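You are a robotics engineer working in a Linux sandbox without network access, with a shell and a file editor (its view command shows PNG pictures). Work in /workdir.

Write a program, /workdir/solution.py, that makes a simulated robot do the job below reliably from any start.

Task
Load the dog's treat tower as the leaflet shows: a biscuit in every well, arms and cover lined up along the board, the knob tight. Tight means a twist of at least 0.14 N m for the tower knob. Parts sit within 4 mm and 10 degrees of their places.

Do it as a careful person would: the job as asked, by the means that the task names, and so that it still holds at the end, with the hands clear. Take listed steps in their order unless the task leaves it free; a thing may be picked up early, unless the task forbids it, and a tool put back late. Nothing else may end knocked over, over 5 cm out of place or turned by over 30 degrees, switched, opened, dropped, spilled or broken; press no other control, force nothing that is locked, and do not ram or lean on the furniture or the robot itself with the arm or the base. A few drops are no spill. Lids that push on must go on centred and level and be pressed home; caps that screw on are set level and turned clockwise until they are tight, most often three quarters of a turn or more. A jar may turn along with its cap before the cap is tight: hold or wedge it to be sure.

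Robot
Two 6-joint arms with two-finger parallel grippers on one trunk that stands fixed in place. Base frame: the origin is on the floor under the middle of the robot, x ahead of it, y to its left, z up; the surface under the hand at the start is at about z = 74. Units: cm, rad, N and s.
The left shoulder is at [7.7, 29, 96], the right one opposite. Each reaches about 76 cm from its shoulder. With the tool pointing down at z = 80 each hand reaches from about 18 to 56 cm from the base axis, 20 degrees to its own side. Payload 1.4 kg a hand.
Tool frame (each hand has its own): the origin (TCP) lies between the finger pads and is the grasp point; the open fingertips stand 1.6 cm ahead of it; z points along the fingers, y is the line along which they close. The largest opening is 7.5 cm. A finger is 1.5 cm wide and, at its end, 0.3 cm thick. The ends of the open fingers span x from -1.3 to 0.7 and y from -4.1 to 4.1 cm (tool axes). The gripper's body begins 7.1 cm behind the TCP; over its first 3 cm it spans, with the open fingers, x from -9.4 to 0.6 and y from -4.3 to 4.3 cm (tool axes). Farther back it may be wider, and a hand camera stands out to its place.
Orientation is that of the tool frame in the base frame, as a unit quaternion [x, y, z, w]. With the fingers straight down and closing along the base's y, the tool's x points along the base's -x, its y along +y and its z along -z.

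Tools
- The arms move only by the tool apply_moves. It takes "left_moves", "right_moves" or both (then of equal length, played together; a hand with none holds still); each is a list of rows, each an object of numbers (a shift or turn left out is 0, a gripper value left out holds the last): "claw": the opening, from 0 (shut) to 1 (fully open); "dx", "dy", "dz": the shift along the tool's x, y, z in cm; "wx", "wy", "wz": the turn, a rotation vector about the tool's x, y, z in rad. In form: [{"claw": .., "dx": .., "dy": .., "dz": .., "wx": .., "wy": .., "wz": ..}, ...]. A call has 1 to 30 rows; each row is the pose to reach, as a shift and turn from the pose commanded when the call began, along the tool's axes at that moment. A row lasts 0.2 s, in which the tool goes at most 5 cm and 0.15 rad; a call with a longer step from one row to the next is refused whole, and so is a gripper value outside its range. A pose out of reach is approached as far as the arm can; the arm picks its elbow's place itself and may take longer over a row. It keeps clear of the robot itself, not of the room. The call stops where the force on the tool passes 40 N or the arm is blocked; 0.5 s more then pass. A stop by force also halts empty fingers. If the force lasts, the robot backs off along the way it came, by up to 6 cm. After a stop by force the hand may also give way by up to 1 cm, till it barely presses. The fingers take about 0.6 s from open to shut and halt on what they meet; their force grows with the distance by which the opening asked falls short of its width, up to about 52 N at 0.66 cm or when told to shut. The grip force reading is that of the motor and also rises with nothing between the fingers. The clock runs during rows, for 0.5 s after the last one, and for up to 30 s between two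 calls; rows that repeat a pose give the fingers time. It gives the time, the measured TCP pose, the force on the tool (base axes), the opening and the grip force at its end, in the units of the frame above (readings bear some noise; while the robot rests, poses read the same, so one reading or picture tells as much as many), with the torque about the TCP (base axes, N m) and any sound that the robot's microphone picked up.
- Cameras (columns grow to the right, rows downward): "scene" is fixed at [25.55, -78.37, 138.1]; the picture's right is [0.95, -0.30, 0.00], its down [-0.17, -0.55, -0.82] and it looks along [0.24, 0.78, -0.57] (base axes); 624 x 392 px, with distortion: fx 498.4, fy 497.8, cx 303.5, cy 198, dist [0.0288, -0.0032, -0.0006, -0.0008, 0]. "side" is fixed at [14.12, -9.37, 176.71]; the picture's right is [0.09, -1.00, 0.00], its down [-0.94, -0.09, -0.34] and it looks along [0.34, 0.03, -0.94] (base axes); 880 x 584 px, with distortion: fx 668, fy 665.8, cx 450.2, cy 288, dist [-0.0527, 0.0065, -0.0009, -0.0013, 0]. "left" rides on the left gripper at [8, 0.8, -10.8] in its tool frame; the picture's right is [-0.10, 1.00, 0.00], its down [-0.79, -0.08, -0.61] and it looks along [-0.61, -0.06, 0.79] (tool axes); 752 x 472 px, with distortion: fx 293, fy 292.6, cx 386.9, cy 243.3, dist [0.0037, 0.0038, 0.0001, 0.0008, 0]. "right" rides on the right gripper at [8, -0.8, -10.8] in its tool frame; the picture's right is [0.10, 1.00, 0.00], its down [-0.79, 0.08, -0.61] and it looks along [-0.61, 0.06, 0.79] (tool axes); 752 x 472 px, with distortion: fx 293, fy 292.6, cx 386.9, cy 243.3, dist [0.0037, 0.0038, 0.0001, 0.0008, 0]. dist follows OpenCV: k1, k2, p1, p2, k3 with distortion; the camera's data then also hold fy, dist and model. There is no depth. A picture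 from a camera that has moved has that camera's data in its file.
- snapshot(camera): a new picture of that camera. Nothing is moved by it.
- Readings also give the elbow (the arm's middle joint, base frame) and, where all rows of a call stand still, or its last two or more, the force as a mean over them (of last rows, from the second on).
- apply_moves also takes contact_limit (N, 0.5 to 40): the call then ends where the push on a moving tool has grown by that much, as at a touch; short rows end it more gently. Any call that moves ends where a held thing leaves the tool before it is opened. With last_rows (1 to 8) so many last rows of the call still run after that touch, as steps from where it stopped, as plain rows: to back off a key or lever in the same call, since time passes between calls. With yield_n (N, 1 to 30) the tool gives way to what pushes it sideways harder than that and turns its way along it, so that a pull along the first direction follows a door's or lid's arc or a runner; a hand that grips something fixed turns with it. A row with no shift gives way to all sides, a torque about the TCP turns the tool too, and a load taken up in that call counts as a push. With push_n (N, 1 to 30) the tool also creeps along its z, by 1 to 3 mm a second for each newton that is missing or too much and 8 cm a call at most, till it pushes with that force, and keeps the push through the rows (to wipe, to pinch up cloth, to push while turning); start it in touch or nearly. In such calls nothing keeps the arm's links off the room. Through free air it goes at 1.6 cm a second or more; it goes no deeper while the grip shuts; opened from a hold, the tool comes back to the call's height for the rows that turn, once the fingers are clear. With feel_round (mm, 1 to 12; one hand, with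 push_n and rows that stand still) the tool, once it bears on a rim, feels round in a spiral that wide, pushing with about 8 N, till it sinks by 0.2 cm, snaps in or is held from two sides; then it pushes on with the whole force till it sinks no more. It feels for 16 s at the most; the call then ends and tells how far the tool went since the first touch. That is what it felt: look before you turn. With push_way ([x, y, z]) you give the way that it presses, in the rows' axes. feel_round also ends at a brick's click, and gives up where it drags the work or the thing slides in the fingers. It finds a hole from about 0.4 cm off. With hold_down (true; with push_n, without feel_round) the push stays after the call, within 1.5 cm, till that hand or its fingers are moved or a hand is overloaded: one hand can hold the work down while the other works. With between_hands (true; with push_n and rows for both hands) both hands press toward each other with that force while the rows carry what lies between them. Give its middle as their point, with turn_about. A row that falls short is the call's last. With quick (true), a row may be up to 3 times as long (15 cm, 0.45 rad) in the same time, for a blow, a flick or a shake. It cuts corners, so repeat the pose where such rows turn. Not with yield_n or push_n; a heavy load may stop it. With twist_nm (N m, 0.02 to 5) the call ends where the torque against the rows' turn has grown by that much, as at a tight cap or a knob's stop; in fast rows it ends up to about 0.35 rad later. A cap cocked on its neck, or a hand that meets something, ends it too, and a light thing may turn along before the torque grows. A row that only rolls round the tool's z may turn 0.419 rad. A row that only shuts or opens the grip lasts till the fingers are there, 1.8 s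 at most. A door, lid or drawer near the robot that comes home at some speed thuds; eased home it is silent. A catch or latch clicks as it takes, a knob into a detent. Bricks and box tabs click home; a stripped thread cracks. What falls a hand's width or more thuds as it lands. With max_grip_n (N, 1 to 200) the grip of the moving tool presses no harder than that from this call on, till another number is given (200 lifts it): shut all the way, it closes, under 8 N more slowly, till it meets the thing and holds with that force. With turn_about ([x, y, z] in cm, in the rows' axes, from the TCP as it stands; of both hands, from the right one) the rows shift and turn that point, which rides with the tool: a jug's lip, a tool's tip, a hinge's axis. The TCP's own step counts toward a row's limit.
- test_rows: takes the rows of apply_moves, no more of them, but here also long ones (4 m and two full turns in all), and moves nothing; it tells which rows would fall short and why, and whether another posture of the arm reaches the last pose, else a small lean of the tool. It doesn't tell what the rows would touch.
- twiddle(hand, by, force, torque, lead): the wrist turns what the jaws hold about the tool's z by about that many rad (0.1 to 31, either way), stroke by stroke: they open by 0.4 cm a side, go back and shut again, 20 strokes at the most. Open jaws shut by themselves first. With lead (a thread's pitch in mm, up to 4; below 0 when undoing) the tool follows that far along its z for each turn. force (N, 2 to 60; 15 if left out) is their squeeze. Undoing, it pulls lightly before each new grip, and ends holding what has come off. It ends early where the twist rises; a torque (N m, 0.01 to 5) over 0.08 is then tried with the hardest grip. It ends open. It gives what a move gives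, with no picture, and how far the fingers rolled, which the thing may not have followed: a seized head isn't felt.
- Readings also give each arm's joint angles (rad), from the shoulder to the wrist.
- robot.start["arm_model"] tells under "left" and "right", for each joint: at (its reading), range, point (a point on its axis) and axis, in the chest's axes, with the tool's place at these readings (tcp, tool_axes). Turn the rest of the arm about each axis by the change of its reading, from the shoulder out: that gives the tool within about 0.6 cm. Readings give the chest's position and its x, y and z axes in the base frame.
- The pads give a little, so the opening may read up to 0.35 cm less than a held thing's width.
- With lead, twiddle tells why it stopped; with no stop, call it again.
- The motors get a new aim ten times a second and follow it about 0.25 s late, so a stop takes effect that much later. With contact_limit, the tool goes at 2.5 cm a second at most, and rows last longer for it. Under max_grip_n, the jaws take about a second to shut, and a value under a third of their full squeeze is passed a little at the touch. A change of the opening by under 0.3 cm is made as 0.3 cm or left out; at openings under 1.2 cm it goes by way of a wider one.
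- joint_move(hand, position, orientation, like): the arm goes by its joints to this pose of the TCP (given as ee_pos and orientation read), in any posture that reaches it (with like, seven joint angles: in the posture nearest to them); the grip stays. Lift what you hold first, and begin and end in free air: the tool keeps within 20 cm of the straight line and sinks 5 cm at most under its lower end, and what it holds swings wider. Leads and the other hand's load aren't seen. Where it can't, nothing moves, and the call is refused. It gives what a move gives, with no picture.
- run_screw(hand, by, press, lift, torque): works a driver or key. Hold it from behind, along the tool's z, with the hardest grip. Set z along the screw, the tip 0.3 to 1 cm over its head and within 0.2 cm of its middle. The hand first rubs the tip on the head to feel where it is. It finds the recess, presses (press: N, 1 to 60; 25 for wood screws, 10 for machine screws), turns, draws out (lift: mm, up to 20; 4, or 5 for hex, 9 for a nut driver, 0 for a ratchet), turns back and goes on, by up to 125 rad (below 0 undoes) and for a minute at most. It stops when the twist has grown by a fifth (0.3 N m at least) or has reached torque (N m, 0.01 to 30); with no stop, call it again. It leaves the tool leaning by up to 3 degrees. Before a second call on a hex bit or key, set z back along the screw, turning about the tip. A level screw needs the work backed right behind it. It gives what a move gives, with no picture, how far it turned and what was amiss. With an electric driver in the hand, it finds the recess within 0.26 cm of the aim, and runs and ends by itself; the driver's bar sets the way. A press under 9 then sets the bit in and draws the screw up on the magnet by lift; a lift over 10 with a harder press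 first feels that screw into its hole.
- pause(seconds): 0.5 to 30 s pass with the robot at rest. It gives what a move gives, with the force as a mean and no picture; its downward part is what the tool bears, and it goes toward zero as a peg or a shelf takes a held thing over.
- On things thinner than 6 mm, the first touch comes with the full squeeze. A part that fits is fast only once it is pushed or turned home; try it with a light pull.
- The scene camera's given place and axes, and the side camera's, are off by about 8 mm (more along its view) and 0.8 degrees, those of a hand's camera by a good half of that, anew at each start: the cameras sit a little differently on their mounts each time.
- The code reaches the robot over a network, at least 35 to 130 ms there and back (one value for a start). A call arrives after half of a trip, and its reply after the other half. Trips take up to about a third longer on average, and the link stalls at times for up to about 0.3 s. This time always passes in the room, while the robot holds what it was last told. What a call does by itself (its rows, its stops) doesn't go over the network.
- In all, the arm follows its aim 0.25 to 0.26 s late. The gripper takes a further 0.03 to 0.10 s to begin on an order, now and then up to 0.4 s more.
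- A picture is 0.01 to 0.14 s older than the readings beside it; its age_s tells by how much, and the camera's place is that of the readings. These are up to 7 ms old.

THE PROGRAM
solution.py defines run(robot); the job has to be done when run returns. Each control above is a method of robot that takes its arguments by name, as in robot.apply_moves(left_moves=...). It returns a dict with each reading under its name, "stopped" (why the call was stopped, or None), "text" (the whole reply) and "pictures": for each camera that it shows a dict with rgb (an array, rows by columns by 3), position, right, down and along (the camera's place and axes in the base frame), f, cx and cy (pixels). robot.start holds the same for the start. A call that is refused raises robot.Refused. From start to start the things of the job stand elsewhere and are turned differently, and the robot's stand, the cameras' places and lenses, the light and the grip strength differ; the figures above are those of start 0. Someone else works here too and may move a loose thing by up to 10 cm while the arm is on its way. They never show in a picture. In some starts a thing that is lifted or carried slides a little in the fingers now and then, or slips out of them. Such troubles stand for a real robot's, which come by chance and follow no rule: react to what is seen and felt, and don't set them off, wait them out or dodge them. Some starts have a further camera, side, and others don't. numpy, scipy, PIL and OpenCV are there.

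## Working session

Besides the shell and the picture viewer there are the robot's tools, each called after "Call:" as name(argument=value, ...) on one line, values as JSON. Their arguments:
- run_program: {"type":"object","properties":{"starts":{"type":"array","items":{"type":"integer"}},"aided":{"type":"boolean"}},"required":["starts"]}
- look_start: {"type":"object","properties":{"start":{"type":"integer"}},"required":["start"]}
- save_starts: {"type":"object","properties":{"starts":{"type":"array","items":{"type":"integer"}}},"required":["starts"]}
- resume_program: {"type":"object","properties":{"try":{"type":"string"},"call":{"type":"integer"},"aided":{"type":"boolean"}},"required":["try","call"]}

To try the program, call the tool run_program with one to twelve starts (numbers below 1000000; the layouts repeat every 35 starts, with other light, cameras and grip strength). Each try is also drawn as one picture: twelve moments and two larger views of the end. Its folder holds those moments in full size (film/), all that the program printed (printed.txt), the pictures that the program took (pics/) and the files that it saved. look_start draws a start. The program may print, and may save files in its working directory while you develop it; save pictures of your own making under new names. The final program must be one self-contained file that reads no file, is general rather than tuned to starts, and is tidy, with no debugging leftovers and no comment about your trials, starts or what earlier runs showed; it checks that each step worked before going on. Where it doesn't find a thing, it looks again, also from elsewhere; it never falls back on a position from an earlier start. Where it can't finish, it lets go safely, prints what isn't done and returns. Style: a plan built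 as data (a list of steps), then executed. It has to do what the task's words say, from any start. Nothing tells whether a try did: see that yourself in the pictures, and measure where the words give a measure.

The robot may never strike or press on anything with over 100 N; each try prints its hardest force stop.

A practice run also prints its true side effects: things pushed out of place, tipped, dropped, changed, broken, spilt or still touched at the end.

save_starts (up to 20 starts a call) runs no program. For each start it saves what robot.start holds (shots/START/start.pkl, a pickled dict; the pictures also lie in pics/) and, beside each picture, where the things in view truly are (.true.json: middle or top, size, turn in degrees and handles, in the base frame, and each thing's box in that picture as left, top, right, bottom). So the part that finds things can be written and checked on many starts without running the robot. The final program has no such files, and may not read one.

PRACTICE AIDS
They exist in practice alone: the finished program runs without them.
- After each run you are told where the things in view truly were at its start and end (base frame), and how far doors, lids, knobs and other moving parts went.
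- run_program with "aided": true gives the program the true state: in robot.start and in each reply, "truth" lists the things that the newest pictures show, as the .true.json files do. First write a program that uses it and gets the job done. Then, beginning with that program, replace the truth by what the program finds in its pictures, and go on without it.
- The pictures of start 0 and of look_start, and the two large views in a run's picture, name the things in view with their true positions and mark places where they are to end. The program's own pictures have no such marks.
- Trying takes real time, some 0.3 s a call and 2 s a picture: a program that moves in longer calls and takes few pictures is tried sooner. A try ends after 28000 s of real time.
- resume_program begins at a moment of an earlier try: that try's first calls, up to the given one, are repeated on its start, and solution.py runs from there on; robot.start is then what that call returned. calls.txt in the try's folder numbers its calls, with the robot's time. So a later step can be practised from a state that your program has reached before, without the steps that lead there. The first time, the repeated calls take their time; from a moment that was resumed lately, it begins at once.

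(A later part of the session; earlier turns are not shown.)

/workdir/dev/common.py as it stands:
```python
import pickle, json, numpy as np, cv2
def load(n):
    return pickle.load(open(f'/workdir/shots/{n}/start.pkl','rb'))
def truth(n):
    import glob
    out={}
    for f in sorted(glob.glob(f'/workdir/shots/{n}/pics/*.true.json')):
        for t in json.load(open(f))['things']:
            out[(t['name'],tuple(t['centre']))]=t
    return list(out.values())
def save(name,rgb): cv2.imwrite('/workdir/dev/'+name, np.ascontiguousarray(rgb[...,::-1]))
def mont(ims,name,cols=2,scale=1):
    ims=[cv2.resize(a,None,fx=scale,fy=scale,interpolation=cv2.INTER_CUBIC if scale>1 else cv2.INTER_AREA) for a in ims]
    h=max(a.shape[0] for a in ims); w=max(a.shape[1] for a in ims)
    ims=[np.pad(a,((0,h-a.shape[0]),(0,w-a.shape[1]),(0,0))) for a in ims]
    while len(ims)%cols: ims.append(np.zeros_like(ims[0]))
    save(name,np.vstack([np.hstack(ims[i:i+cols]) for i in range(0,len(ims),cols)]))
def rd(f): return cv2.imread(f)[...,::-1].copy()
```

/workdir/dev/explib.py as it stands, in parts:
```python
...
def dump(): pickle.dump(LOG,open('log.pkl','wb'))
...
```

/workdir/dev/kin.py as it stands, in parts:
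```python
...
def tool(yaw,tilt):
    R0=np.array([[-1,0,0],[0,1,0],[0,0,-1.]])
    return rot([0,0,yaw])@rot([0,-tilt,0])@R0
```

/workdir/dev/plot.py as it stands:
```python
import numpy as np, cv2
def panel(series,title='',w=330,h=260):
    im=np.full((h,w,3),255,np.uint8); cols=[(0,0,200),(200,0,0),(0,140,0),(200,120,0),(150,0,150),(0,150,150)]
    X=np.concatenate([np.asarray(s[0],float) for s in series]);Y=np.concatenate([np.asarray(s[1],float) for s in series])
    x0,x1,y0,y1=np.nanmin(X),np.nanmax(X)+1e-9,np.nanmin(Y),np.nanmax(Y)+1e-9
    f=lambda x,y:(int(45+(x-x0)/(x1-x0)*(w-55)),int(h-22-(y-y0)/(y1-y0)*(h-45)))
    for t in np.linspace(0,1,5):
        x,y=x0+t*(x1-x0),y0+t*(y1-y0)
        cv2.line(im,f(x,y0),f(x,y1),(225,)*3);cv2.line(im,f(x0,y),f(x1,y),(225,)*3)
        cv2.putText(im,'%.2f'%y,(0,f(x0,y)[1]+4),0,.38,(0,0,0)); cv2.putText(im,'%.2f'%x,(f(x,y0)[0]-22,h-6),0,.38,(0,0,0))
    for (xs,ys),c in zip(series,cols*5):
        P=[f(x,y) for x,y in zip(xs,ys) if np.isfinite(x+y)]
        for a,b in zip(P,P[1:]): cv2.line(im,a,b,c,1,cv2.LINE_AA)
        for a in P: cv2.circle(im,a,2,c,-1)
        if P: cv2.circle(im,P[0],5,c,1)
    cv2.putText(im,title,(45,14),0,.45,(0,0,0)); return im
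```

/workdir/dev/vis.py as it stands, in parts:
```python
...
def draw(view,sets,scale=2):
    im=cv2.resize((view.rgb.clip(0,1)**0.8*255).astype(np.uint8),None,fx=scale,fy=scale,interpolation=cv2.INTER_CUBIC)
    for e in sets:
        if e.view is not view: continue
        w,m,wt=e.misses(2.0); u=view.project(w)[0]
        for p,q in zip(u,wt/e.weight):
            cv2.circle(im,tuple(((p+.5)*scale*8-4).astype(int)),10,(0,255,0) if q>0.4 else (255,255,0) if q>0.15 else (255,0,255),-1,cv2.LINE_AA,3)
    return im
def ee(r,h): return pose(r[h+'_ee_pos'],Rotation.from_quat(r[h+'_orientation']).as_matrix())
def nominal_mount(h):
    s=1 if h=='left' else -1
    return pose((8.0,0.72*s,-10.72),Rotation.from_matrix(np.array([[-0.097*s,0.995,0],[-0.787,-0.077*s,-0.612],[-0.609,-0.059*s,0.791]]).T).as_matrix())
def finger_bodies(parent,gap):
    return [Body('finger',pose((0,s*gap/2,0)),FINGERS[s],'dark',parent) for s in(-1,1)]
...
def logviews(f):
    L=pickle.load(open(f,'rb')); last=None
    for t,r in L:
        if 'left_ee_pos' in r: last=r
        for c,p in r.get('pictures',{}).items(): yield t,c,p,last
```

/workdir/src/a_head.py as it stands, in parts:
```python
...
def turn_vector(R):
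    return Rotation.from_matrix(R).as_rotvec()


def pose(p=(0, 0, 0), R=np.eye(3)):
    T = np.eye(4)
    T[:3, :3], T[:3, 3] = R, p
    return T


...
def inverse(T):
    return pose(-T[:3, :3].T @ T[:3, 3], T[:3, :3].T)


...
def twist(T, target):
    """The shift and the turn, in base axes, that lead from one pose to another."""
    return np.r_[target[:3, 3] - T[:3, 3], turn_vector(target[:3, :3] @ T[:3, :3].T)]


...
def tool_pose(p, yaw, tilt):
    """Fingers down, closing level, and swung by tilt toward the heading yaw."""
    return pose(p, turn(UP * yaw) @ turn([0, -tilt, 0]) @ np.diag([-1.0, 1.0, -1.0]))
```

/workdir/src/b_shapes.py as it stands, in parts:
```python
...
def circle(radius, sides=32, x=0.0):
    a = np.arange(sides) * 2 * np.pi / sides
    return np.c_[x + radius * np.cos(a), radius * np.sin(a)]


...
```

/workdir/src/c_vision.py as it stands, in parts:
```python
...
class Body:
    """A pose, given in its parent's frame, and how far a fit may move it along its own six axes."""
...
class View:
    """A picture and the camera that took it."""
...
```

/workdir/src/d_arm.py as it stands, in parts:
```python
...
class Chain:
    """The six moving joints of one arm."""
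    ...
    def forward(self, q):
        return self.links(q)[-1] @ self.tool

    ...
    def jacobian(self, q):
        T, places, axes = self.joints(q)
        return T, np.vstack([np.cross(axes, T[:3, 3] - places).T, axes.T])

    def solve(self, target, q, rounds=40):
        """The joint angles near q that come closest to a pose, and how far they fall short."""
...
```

View /workdir/dev/a.png

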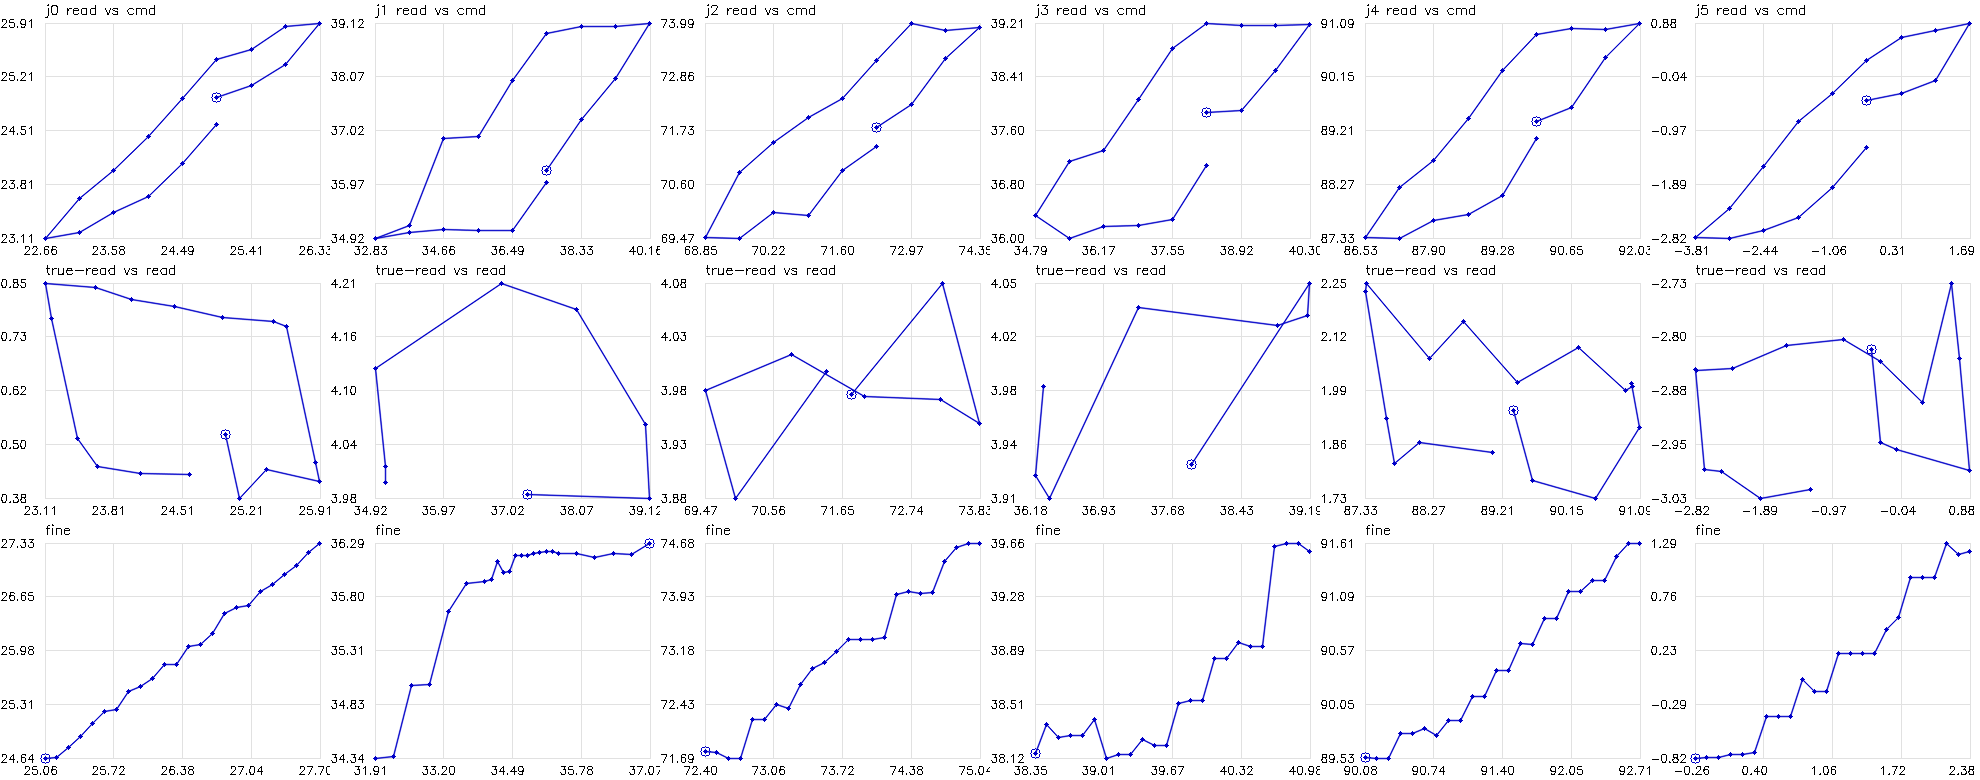

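```bash
cd /workdir/dev; cat > t9.py <<'E'
from vis import *
np.set_printoptions(precision=3)
L=pickle.load(open('/workdir/runs/008_start0/log.pkl','rb')); C=Chain(load(0),'right'); c='right'
for tag,qc,r,p in L[17:30]+L[126:150:2]+L[174:198:2]:
    q=np.array(r[c+'_joint angles'])[C.moving]
    print(tag,q,r['right_ee_pos'],twist(C.forward(q),ee(r,c)),r['right_wrist_force'],r['right_wrist_torque'],r['left_ee_pos'])
print(L[3][3]['position'],L[3][3]['along']); print(L[3][2]['text'])
E
python t9.py
```

```text
4 [ 0.429  0.632  1.262  0.667  1.562 -0.007] [53.43, -8.14, 92.68] [-0.042  0.027 -0.023  0.001  0.002  0.002] [-1.5, -1.3, -0.9] [0.02, 0.02, 0.0] [30.63, 35.22, 99.96]
4 [ 0.429  0.632  1.262  0.667  1.564 -0.007] [53.45, -8.19, 92.67] [-0.036  0.007 -0.033 -0.001  0.     0.001] [-2.5, -1.6, -0.4] [-0.01, 0.04, 0.03] [30.63, 35.22, 99.96]
4 [ 0.429  0.632  1.262  0.667  1.578 -0.007] [53.52, -8.39, 92.67] [-0.063  0.019 -0.033 -0.002  0.001  0.001] [-2.4, -0.1, -0.8] [0.01, 0.05, 0.0] [30.63, 35.22, 99.96]
4 [ 0.429  0.632  1.262  0.667  1.592 -0.007] [53.62, -8.57, 92.69] [-0.058  0.052 -0.016  0.001  0.002  0.002] [-2.3, -1.6, -0.4] [-0.02, 0.07, -0.04] [30.63, 35.22, 99.96]
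4 [ 0.429  0.632  1.264  0.667  1.59  -0.007] [53.6, -8.55, 92.68] [-0.019  0.062  0.044  0.002  0.     0.001] [-2.8, -0.4, -0.9] [0.0, 0.05, 0.02] [30.63, 35.22, 99.96]
4 [ 0.429  0.632  1.262  0.667  1.588 -0.007] [53.6, -8.53, 92.68] [-0.051  0.031 -0.025 -0.     0.001  0.   ] [-2.8, -1.2, -0.9] [0.01, 0.01, -0.01] [30.63, 35.22, 99.96]
4 [ 0.429  0.632  1.264  0.667  1.585 -0.007] [53.58, -8.49, 92.66] [-0.005  0.046  0.025  0.    -0.001 -0.001] [-2.8, -2.1, -1.4] [-0.05, 0.01, -0.02] [30.63, 35.22, 99.96]
4 [ 0.429  0.632  1.262  0.665  1.574 -0.007] [53.56, -8.31, 92.69] [-0.036  0.02  -0.032 -0.002  0.002  0.   ] [-1.1, -0.8, 0.0] [-0.02, 0.02, -0.04] [30.63, 35.22, 99.96]
4 [ 0.429  0.632  1.264  0.665  1.559 -0.007] [53.44, -8.09, 92.67] [-0.007  0.034  0.017 -0.001 -0.001 -0.   ] [-1.8, -1.4, -0.8] [0.01, -0.02, -0.07] [30.63, 35.22, 99.96]
4 [ 0.429  0.632  1.262  0.661  1.548 -0.007] [53.43, -7.9, 92.74] [-0.066  0.    -0.023 -0.002  0.003  0.001] [-0.6, -0.2, -0.5] [-0.04, 0.04, -0.09] [30.63, 35.22, 99.96]
4 [ 0.429  0.632  1.262  0.663  1.539 -0.007] [53.36, -7.75, 92.75] [-0.031  0.034  0.003 -0.001  0.001  0.001] [-1.0, -0.7, 0.7] [-0.02, 0.02, -0.01] [30.63, 35.22, 99.96]
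4 [ 0.429  0.632  1.264  0.661  1.527 -0.007] [53.26, -7.56, 92.73] [-0.041  0.046  0.028  0.002  0.001  0.002] [-2.4, -1.2, -1.0] [-0.01, 0.02, -0.05] [30.63, 35.22, 99.96]
4 [ 0.429  0.632  1.264  0.661  1.527 -0.007] [53.27, -7.58, 92.72] [-0.031  0.026  0.018  0.002  0.001  0.002] [-2.6, -2.1, -1.6] [-0.01, -0.01, -0.03] [30.63, 35.22, 99.96]
11 [ 0.476  0.634  1.257  0.66   1.56  -0.016] [52.61, -5.86, 92.86] [-0.03  -0.018  0.017 -0.001  0.     0.   ] [-0.6, -1.5, 0.4] [0.03, -0.01, 0.02] [30.62, 35.21, 99.95]
11 [ 0.475  0.634  1.257  0.661  1.56  -0.016] [52.65, -5.88, 92.9] [ 0.006  0.018  0.066  0.002 -0.002  0.002] [0.6, 0.6, -0.4] [-0.02, 0.01, -0.02] [30.62, 35.21, 99.95]
11 [ 0.476  0.634  1.255  0.661  1.562 -0.016] [52.65, -5.89, 92.94] [-0.029 -0.031  0.037  0.    -0.     0.002] [-0.2, -0.7, -0.8] [0.04, -0.01, 0.01] [30.62, 35.21, 99.95]
11 [ 0.476  0.632  1.255  0.663  1.562 -0.016] [52.64, -5.85, 92.99] [-0.004  0.027  0.005  0.    -0.     0.002] [0.9, 0.6, 0.2] [0.05, 0.01, 0.02] [30.62, 35.21, 99.95]
11 [ 0.476  0.632  1.255  0.663  1.562 -0.016] [52.64, -5.86, 92.98] [-0.004  0.017 -0.005  0.    -0.     0.002] [0.5, 0.2, -0.3] [0.07, -0.03, 0.01] [30.62, 35.21, 99.95]
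11 [ 0.475  0.632  1.255  0.663  1.56  -0.016] [52.64, -5.85, 93.02] [-0.013  0.044  0.035  0.001 -0.001  0.002] [2.6, 0.6, -0.1] [0.03, -0.02, 0.02] [30.62, 35.21, 99.95]
11 [ 0.475  0.632  1.255  0.663  1.56  -0.016] [52.64, -5.85, 93.02] [-0.013  0.044  0.035  0.001 -0.001  0.002] [1.5, 0.4, -0.7] [0.02, -0.08, 0.04] [30.62, 35.21, 99.95]
11 [ 0.476  0.632  1.253  0.663  1.562 -0.016] [52.62, -5.87, 93.03] [-0.068 -0.015 -0.025  0.001 -0.    -0.   ] [3.3, 1.1, -0.3] [0.02, -0.06, 0.01] [30.62, 35.21, 99.95]
11 [ 0.476  0.628  1.253  0.663  1.56  -0.016] [52.65, -5.86, 93.24] [-0.032 -0.04  -0.017 -0.002  0.001 -0.001] [3.7, 2.0, 0.4] [0.04, 0.01, -0.01] [30.62, 35.21, 99.95]
11 [ 0.476  0.628  1.253  0.663  1.56  -0.016] [52.64, -5.87, 93.24] [-0.042 -0.05  -0.017 -0.002  0.001 -0.001] [1.3, 0.3, -0.5] [0.02, -0.01, 0.01] [30.62, 35.21, 99.95]
11 [ 0.475  0.611  1.251  0.665  1.56  -0.016] [52.72, -5.86, 94.15] [-0.024 -0.013 -0.017 -0.002  0.     0.001] [2.7, 1.7, -0.6] [0.0, -0.02, 0.01] [30.62, 35.21, 99.95]
11 [ 0.475  0.6    1.251  0.665  1.56  -0.016] [52.72, -5.85, 94.71] [-0.039 -0.01  -0.014 -0.     0.001  0.   ] [2.6, 1.3, 0.2] [0.02, -0.03, -0.01] [30.62, 35.21, 99.95]
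13 [ 0.476  0.585  1.302  0.667  1.562 -0.016] [51.64, -6.36, 93.72] [-0.02   0.024  0.065  0.    -0.002 -0.001] [3.7, 1.3, -0.1] [0.02, -0.02, 0.0] [30.62, 35.21, 99.95]
13 [ 0.475  0.585  1.302  0.667  1.56  -0.016] [51.64, -6.38, 93.7] [-0.028  0.021  0.045 -0.    -0.     0.002] [2.7, 0.7, -0.4] [0.04, -0.03, 0.02] [30.62, 35.21, 99.95]
13 [ 0.475  0.585  1.302  0.667  1.56  -0.016] [51.64, -6.39, 93.71] [-0.028  0.011  0.055 -0.    -0.     0.002] [3.0, 1.4, -0.4] [0.01, -0.03, 0.03] [30.62, 35.21, 99.95]
13 [ 0.476  0.585  1.306  0.667  1.562 -0.016] [51.54, -6.44, 93.57] [-0.033 -0.011  0.054  0.001 -0.001 -0.001] [2.5, 1.4, 0.5] [0.01, -0.05, 0.02] [30.62, 35.21, 99.95]
13 [ 0.476  0.585  1.306  0.668  1.562 -0.016] [51.54, -6.44, 93.58] [-0.013 -0.001  0.074  0.002 -0.002 -0.001] [3.9, 1.8, 0.3] [0.08, -0.01, 0.06] [30.62, 35.21, 99.95]
13 [ 0.476  0.583  1.307  0.668  1.562 -0.016] [51.48, -6.46, 93.55] [-0.056 -0.012 -0.02   0.     0.001  0.001] [4.6, 1.9, 0.4] [0.02, 0.0, 0.06] [30.62, 35.21, 99.95]
13 [ 0.476  0.583  1.307  0.674  1.56  -0.016] [51.39, -6.54, 93.48] [-0.01  -0.059 -0.033 -0.     0.     0.   ] [3.9, 1.5, -0.4] [0.03, -0.07, -0.01] [30.62, 35.21, 99.95]
13 [ 0.476  0.583  1.307  0.674  1.56  -0.016] [51.39, -6.54, 93.49] [-0.01  -0.059 -0.023 -0.     0.     0.   ] [4.6, 1.6, 1.2] [0.05, -0.02, -0.02] [30.62, 35.21, 99.95]
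13 [ 0.476  0.583  1.307  0.679  1.562 -0.016] [51.3, -6.56, 93.45] [-0.015  0.002 -0.016  0.001  0.     0.001] [3.5, 1.3, -0.4] [0.02, -0.06, 0.01] [30.61, 35.21, 99.95]
13 [ 0.476  0.583  1.307  0.679  1.56  -0.016] [51.3, -6.56, 93.49] [-0.    -0.028  0.024 -0.001 -0.001 -0.001] [4.3, 2.2, -0.8] [0.03, -0.06, -0.01] [30.61, 35.21, 99.95]
13 [ 0.476  0.583  1.309  0.691  1.562 -0.016] [51.05, -6.69, 93.34] [ 0.02   0.019  0.053  0.    -0.001 -0.001] [2.9, 1.2, -0.5] [-0.01, -0.02, 0.02] [30.61, 35.21, 99.95]
13 [ 0.476  0.583  1.307  0.691  1.562 -0.016] [51.05, -6.69, 93.35] [-0.024 -0.004 -0.006 -0.001  0.001 -0.001] [3.9, 2.5, 1.1] [0.01, -0.05, 0.05] [30.61, 35.21, 99.95]
[ 41.82 -13.38  97.17] [ 0.811  0.475 -0.341]
time: 10.0
left_ee_pos: [30.63, 35.22, 99.96]
left_orientation: [-0.007, 1.0, 0.005, 0.005]
left_wrist_force: [1.8, 0.3, 0.8]
left_mean force: [1.95, 0.13, 0.83]
left_wrist_torque: [0.03, -0.01, 0.02]
left_finger_gap: 7.5
left_grip_force: 0.0
left_joint angles: [-0.176, 0.077, 0.0, 1.667, 1.386, 1.58, -0.161]
left_elbow: [9.99, 30.69, 122.29]
right_ee_pos: [52.63, -7.15, 92.42]
right_orientation: [-0.22, 0.934, 0.068, 0.272]
right_wrist_force: [-4.7, -2.4, -1.8]
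right_mean force: [-2.94, -1.72, -1.3]
right_wrist_torque: [-0.01, 0.06, -0.02]
right_finger_gap: 7.5
right_grip_force: 0.1
right_joint angles: [0.452, 0.632, 0.0, 1.269, 0.672, 1.559, -0.005]
right_elbow: [21.78, -22.3, 117.3]
right joints allow a turn about the tool's z of: [2.094, -2.094]
chest position: [0.01, 0.0, 95.99]
chest axes: [[1.0, 0.0, 0.0], [0.0, 1.0, 0.0], [0.0, 0.0, 1.0]]
```

```bash
cd /workdir; cat > dev/e3.py <<'E'
import pickle
LOG=[]
def run(robot):
    h='right'; C=Chain(robot.start,h); rng=np.random.default_rng(0)
    robot.joint_move(hand='left',position=[30,35,100],orientation=[0,1,0,0])
    up=np.array([.007,.021,.012,.016,.013,.014]); dn=np.array([.007,.033,.018,.019,.015,.014]); mid=(up-dn)/2; half=(up+dn)/2
    def rd(r):
        q=np.array(r[h+'_joint angles'])[C.moving]; T,J=C.jacobian(q)
        e=twist(T,pose(r[h+'_ee_pos'],Rotation.from_quat(r[h+'_orientation']).as_matrix())); W=np.array([1/.02]*3+[1/.0015]*3)
        return q+np.linalg.solve((J.T*W**2)@J+np.eye(6)/.0008**2,(J.T*W**2)@e)
    def go(qs):
        nonlocal T
        rows=[]
        for q in qs:
            N=C.forward(q); d=inverse(T)@N
            rows.append(dict(zip(('dx','dy','dz','wx','wy','wz'),map(float,np.r_[d[:3,3],turn_vector(d[:3,:3])]))))
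        r=robot.apply_moves(right_moves=rows); T=N
        return rd(r)
    for T in (tool_pose((57,-3,90),0.45,0.6),tool_pose((40,-10,82),0.45,0.2)):
        r=robot.joint_move(hand=h,position=list(T[:3,3]),orientation=list(Rotation.from_matrix(T[:3,:3]).as_quat()))
        q=rd(robot.pause(seconds=1.5)); home=q.copy()
        for i in range(72):
            q=go([q+mid])
            s=np.where(rng.random(6)<0.5+(home-q)/0.06,1,-1); dq=s*rng.choice([.001,.002,.004,.006,.01,.016],6)*(rng.random(6)<0.7)
            s=np.sign(dq); end=q+mid+s*half+dq; mode='ABC'[i%3]
            if mode=='A': rows=[end]*3
            if mode=='B': rows=[end+s*half*.5,end+s*half*.5,end,end]
            if mode=='C': rows=[end+dq+s*half*.5,q+dq+mid,q+dq+mid]
            try: q2=go(rows)
            except robot.Refused as e: print(e); continue
            LOG.append((mode,q,dq,q2,end)); q=q2
    pickle.dump(LOG,open('log.pkl','wb'))
E
cat src/a_head.py src/d_arm.py dev/e3.py > solution.py
```

```text
(no output)
```

Call:
run_program(starts=[0], aided=true)

```text
start 0: the program ran to its end; ended at 312 s after 293 calls; force stops 0; side effects: none; picture: runs/009_start0/film.png
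truly, at the start (base frame, cm): treat tower board middle [62.0, -0.9, 80.4], turned -79.0 degrees; blue swivel arm middle [57.8, -21.2, 75.2], turned -3.0 degrees; dog biscuit middle [32.5, 5.8, 74.7], turned -61.0 degrees; dog biscuit middle [43.8, 10.2, 74.7], turned 168.0 degrees; yellow swivel arm middle [62.5, 29.1, 75.2], turned 2.0 degrees; dog biscuit middle [32.8, -4.4, 74.7], turned 62.0 degrees; dog biscuit middle [45.0, 3.1, 74.7], turned 107.0 degrees; green swivel arm middle [68.6, -33.4, 75.2], turned 166.0 degrees; dog biscuit middle [41.6, -15.1, 74.7], turned 24.0 degrees; dog biscuit middle [40.5, -6.5, 74.7], turned 153.0 degrees; white swivel cover middle [60.9, 20.9, 74.7], turned 1.0 degrees; tower knob middle [31.0, -13.3, 75.2], turned -70.0 degrees
truly, at the end (base frame, cm): treat tower board middle [56.7, 2.8, 80.4], turned -78.0 degrees; blue swivel arm middle [57.8, -21.2, 75.2], turned -3.0 degrees; dog biscuit middle [32.5, 5.8, 74.7], turned -61.0 degrees; dog biscuit middle [43.8, 10.2, 74.7], turned 168.0 degrees; yellow swivel arm middle [62.5, 29.1, 75.2], turned 2.0 degrees; dog biscuit middle [32.8, -4.4, 74.7], turned 62.0 degrees; dog biscuit middle [45.0, 3.1, 74.7], turned 107.0 degrees; green swivel arm middle [68.6, -33.4, 75.2], turned 166.0 degrees; dog biscuit middle [41.6, -15.1, 74.7], turned 24.0 degrees; dog biscuit middle [40.5, -6.5, 74.7], turned 153.0 degrees; white swivel cover middle [60.9, 20.9, 74.7], turned 1.0 degrees; tower knob middle [31.0, -13.3, 75.2], turned -70.0 degrees; scrap tray middle [53.0, -52.2, 75.1], turned -90.0 degrees
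row 1 steps farther than a row can; nothing moved
row 1 steps farther than a row can; nothing moved
row 1 steps farther than a row can; nothing moved
row 1 steps farther than a row can; nothing moved
```

```bash
cd /workdir/dev; cat > t10.py <<'E'
from vis import *
from plot import panel
import sys,glob
L=pickle.load(open(sorted(glob.glob('/workdir/runs/*/log.pkl'))[-1],'rb')); P=[]
import plot
for mode in sorted({x[0] for x in L}):
  for j in range(6):
    S=[([-20,20],[-20,20])]; im=None
    w,h=330,260; im=np.full((h,w,3),255,np.uint8); f=lambda x,y:(int(w/2+x*8),int(h/2-y*5.5))
    for t in range(-20,21,5): cv2.line(im,f(t,-22),f(t,22),(225,)*3);cv2.line(im,f(-20,t),f(20,t),(225,)*3)
    cv2.line(im,f(-20,-20),f(20,20),(0,0,0)); cv2.putText(im,f'{mode} j{j}',(5,14),0,.5,(0,0,0))
    for k,(m,q,dq,q2,end) in enumerate(L):
        if m==mode: cv2.circle(im,f(dq[j]*1e3+(k>=len(L)/2)*.4,(q2-q)[j]*1e3),2,(200,0,0) if k<len(L)/2 else (0,0,220),-1)
    P.append(im)
mont(P,'a.png',6)
E
python t10.py
```

```text
(no output)
```

View /workdir/dev/a.png

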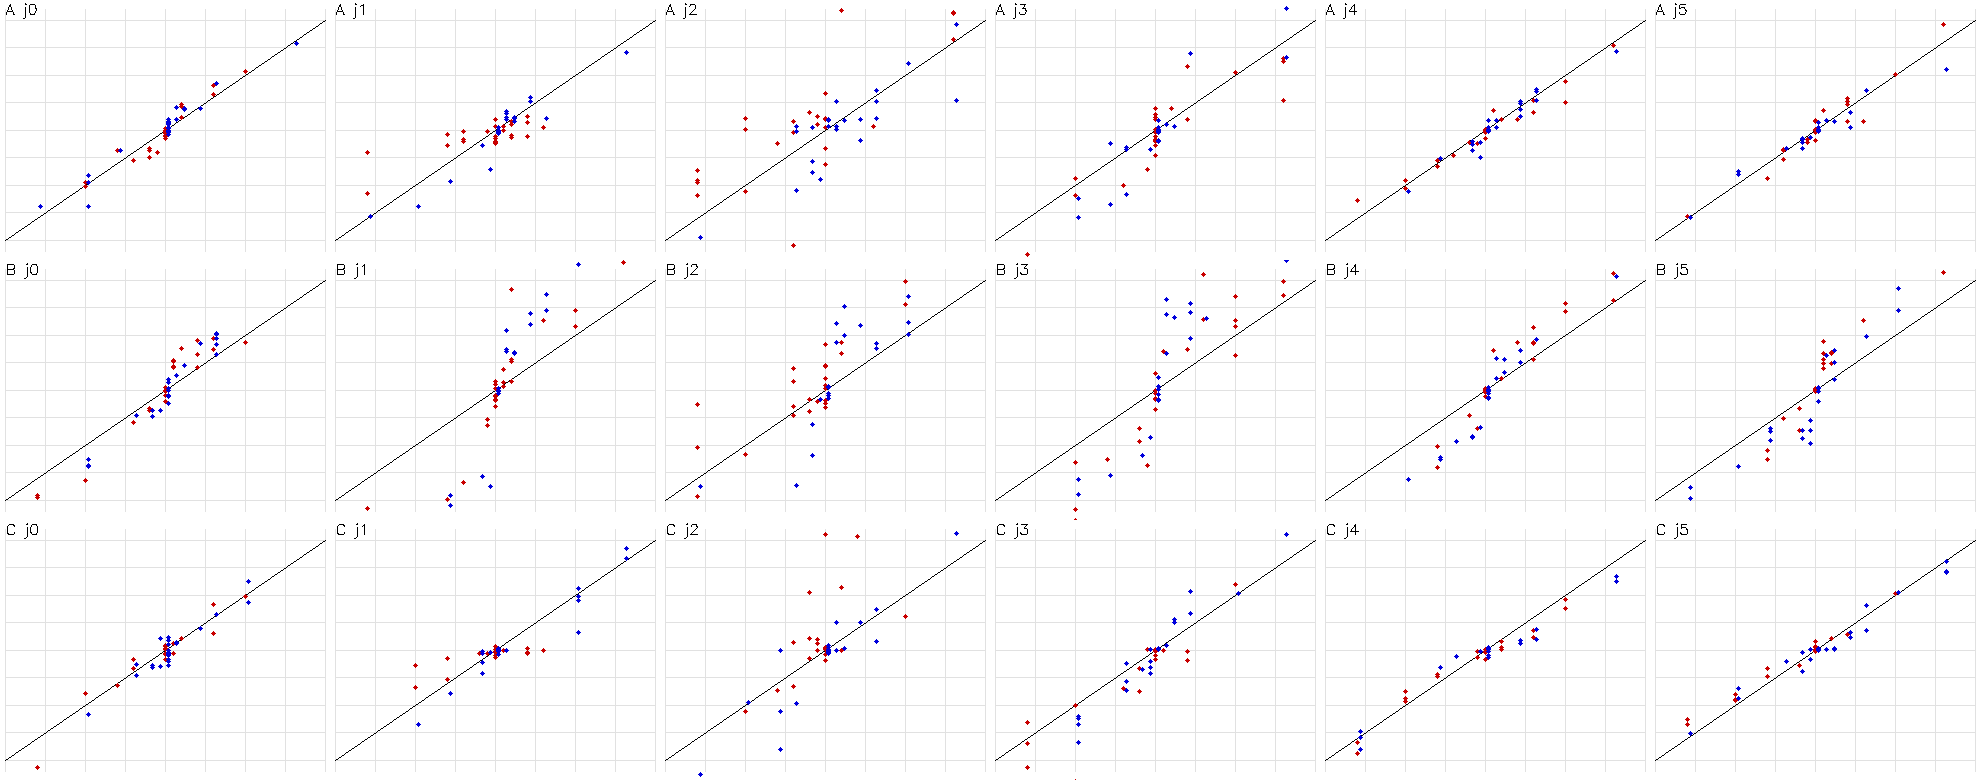

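```bash
cd /workdir/dev; cat > t11.py <<'E'
from vis import *
L=pickle.load(open('/workdir/runs/009_start0/log.pkl','rb'))
np.set_printoptions(precision=0)
for k,(m,q,dq,q2,end) in enumerate(L[:70]): print(k,m,(q[1:4]*1e3),dq[1:4]*1e3,(q2-q)[1:4]*1e3,'cmd-q',(end-q2)[1:4]*1e3, 'between',(L[k+1][1]-q2)[1:4]*1e3)
E
python t11.py; head -20 ../runs/009_start0/calls.txt | cut -c1-200
```

```text
0 A [886. 935. 735.] [ 0. 16.  0.] [ 2. 21.  2.] cmd-q [-8.  7. -3.] between [-1.  2. -2.]
1 B [887. 958. 735.] [-1. -0.  0.] [-6. -3.  3.] cmd-q [-28.   0.  -5.] between [-0.  2. -1.]
2 C [881. 958. 737.] [  4.  10. -16.] [  0.   6. -13.] cmd-q [ 25.  16. -22.] between [ 0. -1.  1.]
3 A [881. 963. 724.] [  2. -10.   0.] [ -1. -11.  -5.] cmd-q [ 24. -17.   3.] between [ 1. -5.  3.]
4 B [881. 946. 723.] [ 2.  0. 16.] [18. -2. 27.] cmd-q [ 5. -1.  5.] between [-1. -2.  1.]
5 C [899. 943. 751.] [-0. -0. -0.] [ 1. -1. -0.] cmd-q [-7. -2. -1.] between [ 0. -0. -0.]
6 A [899. 942. 751.] [-1.  6. -0.] [-0.  1.  4.] cmd-q [-34.  17.  -5.] between [ 0.  2. -2.]
7 B [899. 944. 752.] [-1. -0. 10.] [-5. -3. 13.] cmd-q [-29.  -0.  13.] between [ 1.  2. -2.]
8 A [895. 944. 763.] [-0. -1. -0.] [-2.  3. -2.] cmd-q [ -4. -22.   0.] between [ 2. -4.  2.]
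9 B [894. 942. 763.] [16. 10. -1.] [ 23.  20. -14.] cmd-q [14.  2. -6.] between [-1. -2.  1.]
10 C [916. 960. 750.] [ -0. -10.  -0.] [ -0. -11.  -0.] cmd-q [ -6. -17.  -1.] between [-1.  6. -1.]
11 A [915. 955. 749.] [ -4.  16. -16.] [ -0.  21. -23.] cmd-q [-37.   7. -12.] between [ 1.  3. -2.]
12 B [915. 979. 724.] [  2.  -0. -10.] [  6.   4. -24.] cmd-q [17. -7. -5.] between [ 1. -3.  1.]
13 C [921. 980. 702.] [-0. -2.  4.] [-1. 10. -2.] cmd-q [ -5. -30.  22.] between [ 0. -1.  0.]
14 A [920. 990. 700.] [ -4. -10.   0.] [-2.  0.  0.] cmd-q [-35. -28.  -2.] between [ 4. -2.  0.]
15 B [921. 988. 700.] [-6. -4.  0.] [-20.   2.  -1.] cmd-q [-19. -24.  -1.] between [ 2. -1.  1.]
16 C [904. 988. 700.] [-2. -6. 10.] [-1. -7. 12.] cmd-q [-34. -17.  14.] between [0. 0. 0.]
17 A [903. 981. 712.] [-16.  -0.   0.] [-12.  -3.   2.] cmd-q [-37.   0.  -4.] between [ 1.  3. -2.]
18 B [893. 981. 712.] [ 1. -4.  0.] [ 1. -5. -3.] cmd-q [ 21. -17.   2.] between [ 1. -6.  4.]
19 C [895. 970. 712.] [-6. -2.  0.] [-1.  2. -2.] cmd-q [-38. -22.   0.] between [0. 0. 0.]
20 A [894. 972. 711.] [-4. -6. 16.] [-2. -2.  5.] cmd-q [-35. -22.  27.] between [ 2.  0. -2.]
21 B [894. 970. 714.] [10. -0.  0.] [12.  4. -3.] cmd-q [19. -7.  2.] between [-1. -3.  2.]
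22 C [905. 972. 713.] [-1. -0.  0.] [-1.  1. -0.] cmd-q [-33.  -4.  -1.] between [0. 0. 0.]
23 A [905. 973. 712.] [-6. -4.  2.] [-3. -0.  4.] cmd-q [-36. -22.  14.] between [ 2.  0. -2.]
24 B [904. 972. 714.] [ 0. -4. 16.] [-2. -3. 17.] cmd-q [ -4. -19.  15.] between [ 1. -2.  2.]
25 C [904. 967. 733.] [-10.  -0.  -1.] [-3. -2.  0.] cmd-q [-40.  -1. -20.] between [-0.  1. -1.]
26 A [900. 966. 733.] [-0. -0.  0.] [ 1. -6.  2.] cmd-q [-7.  3. -4.] between [-1.  2. -2.]
27 B [900. 962. 733.] [10. -2. 10.] [14. -4. 17.] cmd-q [ 17. -16.   9.] between [ 0. -4.  3.]
28 C [915. 954. 753.] [ -0.  -4. -16.] [ -1.   1. -21.] cmd-q [ -5. -23. -14.] between [ 0. -0. -0.]
29 A [915. 955. 731.] [ -0. -16.   4.] [ -2. -10.   2.] cmd-q [ -4. -24.  18.] between [ 2. -4.  1.]
30 B [914. 942. 734.] [-0.  0. -6.] [ -1.   2. -13.] cmd-q [ -5.  -5. -12.] between [ 1. -2.  0.]
31 C [914. 942. 721.] [-6. -1.  4.] [-5.  2. -0.] cmd-q [-34. -21.  20.] between [ 1. -1.  0.]
32 A [909. 943. 721.] [-16.  -4.   0.] [ -4. -21.  -1.] cmd-q [-45.  -1.  -1.] between [ 2.  1. -1.]
33 B [907. 922. 720.] [-4. -2. 10.] [-17.  -2.  11.] cmd-q [-20. -18.  15.] between [ 2. -2.  0.]
34 C [892. 919. 731.] [-10.   2. -10.] [ -7.  -0. -10.] cmd-q [-36.  14. -19.] between [ 1. -1. -0.]
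35 A [886. 918. 721.] [ 2.  2. 10.] [ 1. 22. 11.] cmd-q [22. -8. 15.] between [ 0. -4.  2.]
36 B [887. 936. 734.] [-16.  10.  -2.] [-21.  16.  -9.] cmd-q [-28.   6. -12.] between [ 0.  2. -0.]
37 A [866. 953. 724.] [ 4.  0. 16.] [ 1.  2. 13.] cmd-q [24. -5. 19.] between [-0. -3.  2.]
38 B [867. 952. 739.] [  1. -16. -10.] [  1. -10. -22.] cmd-q [ 21. -24.  -7.] between [ 2. -6.  4.]
39 C [869. 935. 721.] [4. 4. 1.] [-1. 21. -0.] cmd-q [26. -5. 17.] between [ 2. -3.  2.]
40 A [870. 953. 723.] [-6. 16.  0.] [-1. 17.  3.] cmd-q [-38.  11.  -4.] between [-0.  3. -2.]
41 B [869. 972. 724.] [ -0. -16.  10.] [-2. -3.  6.] cmd-q [ -4. -31.  20.] between [ 3. -4.  1.]
42 C [870. 966. 731.] [ 0. -1.  0.] [-1.  1. -0.] cmd-q [ -5. -20.  -1.] between [ 0. -0. -0.]
43 A [869. 967. 731.] [ 2. -0. -0.] [ 2.  2. -1.] cmd-q [21. -5. -0.] between [-0. -3.  2.]
44 B [870. 965. 732.] [ 0. -4. -0.] [-3.  4. -2.] cmd-q [ -3. -26.   0.] between [ 1. -2.  1.]
45 C [869. 967. 731.] [-0. -0. -0.] [0. 0. 0.] cmd-q [-6. -3. -2.] between [ 1. -1.  1.]
46 A [870. 966. 732.] [  0. -16.   0.] [-2. -9. -3.] cmd-q [ -4. -25.   1.] between [ 0. -1.  1.]
47 B [868. 956. 730.] [-0. -0.  6.] [ 0.  1. 21.] cmd-q [-6. -4.  1.] between [ 1. -2.  1.]
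48 C [869. 955. 752.] [ 4. -2. -0.] [-0. -1. -1.] cmd-q [ 25. -19.  -0.] between [ 0. -1.  1.]
49 A [869. 953. 752.] [ 6. -2. -4.] [  0.   3. -10.] cmd-q [ 27. -23. -13.] between [ 0. -5.  3.]
50 B [869. 951. 745.] [  0. -10.   4.] [ -3. -12.   7.] cmd-q [ -3. -16.  13.] between [ 1. -2. -0.]
51 C [867. 938. 752.] [ 6.  2. -2.] [-0. 11. -8.] cmd-q [ 27.   3. -13.] between [ 1. -3.  1.]
52 A [869. 946. 745.] [ 4. -1. 16.] [-1.  1. 12.] cmd-q [ 26. -20.  20.] between [ 0. -5.  3.]
53 B [868. 943. 761.] [ 0.  2. -2.] [ 1.  7. -7.] cmd-q [ -7.   7. -14.] between [-0.  0.  0.]
54 A [868. 949. 754.] [  0. -10.  -0.] [-2.  2. -2.] cmd-q [ -4. -30.   1.] between [ 2. -3.  2.]
55 B [868. 949. 754.] [ 0.  0. 16.] [-1.  8. 20.] cmd-q [ -5. -11.  12.] between [ 1. -2.  2.]
56 C [868. 955. 776.] [ 0. -1. -4.] [ 0. -0. -7.] cmd-q [ -6. -19. -16.] between [ 0. -1.  1.]
57 A [869. 955. 770.] [ 0. -4. -0.] [-1.  2. -2.] cmd-q [ -5. -24.   0.] between [ 1. -2.  2.]
58 B [869. 955. 770.] [ 1. -0. -0.] [ 4.  0. -2.] cmd-q [18. -3.  0.] between [-2. -0.  1.]
59 C [871. 955. 770.] [ 1. -0. -2.] [-0.  0. -3.] cmd-q [ 22.  -3. -18.] between [-1.  1. -0.]
60 A [869. 956. 766.] [  1. -16. -10.] [ -0. -12. -12.] cmd-q [ 22. -22. -17.] between [-0. -3.  3.]
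61 B [869. 941. 757.] [  2.  -1. -10.] [  5.  -2. -13.] cmd-q [ 18. -17. -16.] between [ 1. -5.  3.]
62 C [875. 934. 747.] [  0.  -4. -16.] [ -1.  -7. -17.] cmd-q [ -5. -15. -18.] between [-1.  3. -2.]
63 A [873. 930. 728.] [1. 0. 4.] [ 1.  7. 11.] cmd-q [ 21. -10.   9.] between [ 1. -6.  5.]
64 B [874. 931. 745.] [0. 2. 6.] [ 1.  9. 13.] cmd-q [-7.  5.  9.] between [-1.  2. -1.]
65 A [875. 941. 756.] [  2. -16.  -1.] [-1. -7. -7.] cmd-q [ 24. -27. -13.] between [ 1. -4.  3.]
66 B [875. 930. 752.] [ 2.  1. -0.] [ 2. 32. -0.] cmd-q [ 21. -19.  -1.] between [ 2. -6.  3.]
67 C [878. 956. 754.] [-16.  -0. -10.] [-28.  21. -24.] cmd-q [-21. -24.  -5.] between [-236.  716.  -64.]
68 A [ 614. 1693.  667.] [  4.   0. -10.] [ 2.  0. -9.] cmd-q [ 23.  -3. -20.] between [-2. -0.  2.]
69 B [ 614. 1693.  660.] [  6. -16.   1.] [ 13. -19.   7.] cmd-q [ 14. -15.  10.] between [-1. -0.  0.]
1 1.3 s joint_move
2 2.6 s joint_move
3 4.7 s pause
4 5.6 s apply_moves
5 6.8 s apply_moves
6 7.6 s apply_moves
7 9.1 s apply_moves
8 9.9 s apply_moves
9 11.1 s apply_moves
10 12.0 s apply_moves
11 13.2 s apply_moves
12 14.1 s apply_moves
13 15.5 s apply_moves
14 16.3 s apply_moves
15 17.6 s apply_moves
16 18.4 s apply_moves
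17 19.6 s apply_moves
18 20.5 s apply_moves
19 21.9 s apply_moves
20 22.7 s apply_moves
```

View /workdir/runs/009_start0/film.png

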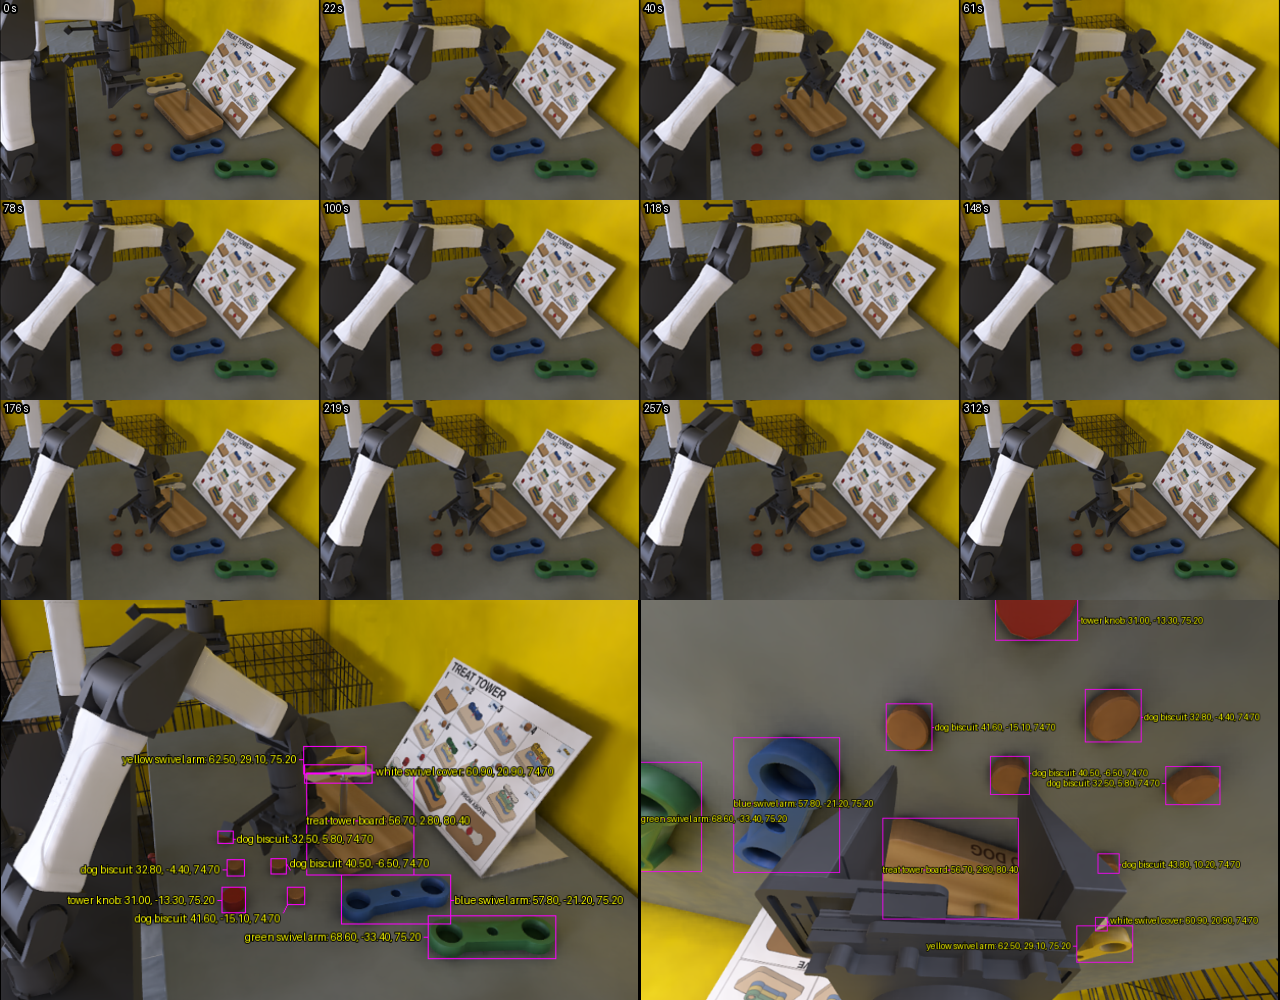

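```bash
cd /workdir/dev; cat > t12.py <<'E'
from vis import *
ims=[]
for t,c,p,r in list(logviews('/workdir/runs/007_start0/log.pkl')):
    if t.split()[-1] not in('wall','fing'): continue
    cam=Body('cam',pose()); tool=Body('tool',inverse(nominal_mount(c)),parent=cam,doubt=[.4,.4,.4,.01,.01,.01])
    v=View(p,cam); g=r[c+'_finger_gap']; F=finger_bodies(tool,g); palm=Body('palm',pose(),PALM,None,tool)
    s=fit([v],F,[palm],reach=18)
    print(c,g,twist(nominal_mount(c),inverse(tool.local))[:3],[round(b.support,2) for b in F])
    im=draw(v,s,3); ims.append(im[480:1200,560:1760])
mont([ims[i] for i in (0,2,4,7)],'a.png',2,0.8)
E
python t12.py
```

```text
left 7.5 [-0.44 -0.34  0.6 ] [np.float64(0.48), np.float64(0.47)]
left 4.99 [-0.48 -0.31  0.76] [np.float64(0.49), np.float64(0.47)]
left 2.51 [-0.48 -0.32  0.8 ] [np.float64(0.47), np.float64(0.49)]
left 0.0 [-0.18 -0.36  0.67] [np.float64(0.66), np.float64(0.74)]
right 7.5 [ 0.19  0.49 -0.45] [np.float64(0.56), np.float64(0.54)]
right 4.99 [ 0.17  0.47 -0.29] [np.float64(0.57), np.float64(0.54)]
right 2.51 [ 0.11  0.43 -0.05] [np.float64(0.6), np.float64(0.56)]
right 0.0 [0.14 0.38 0.12] [np.float64(0.8), np.float64(0.74)]
```

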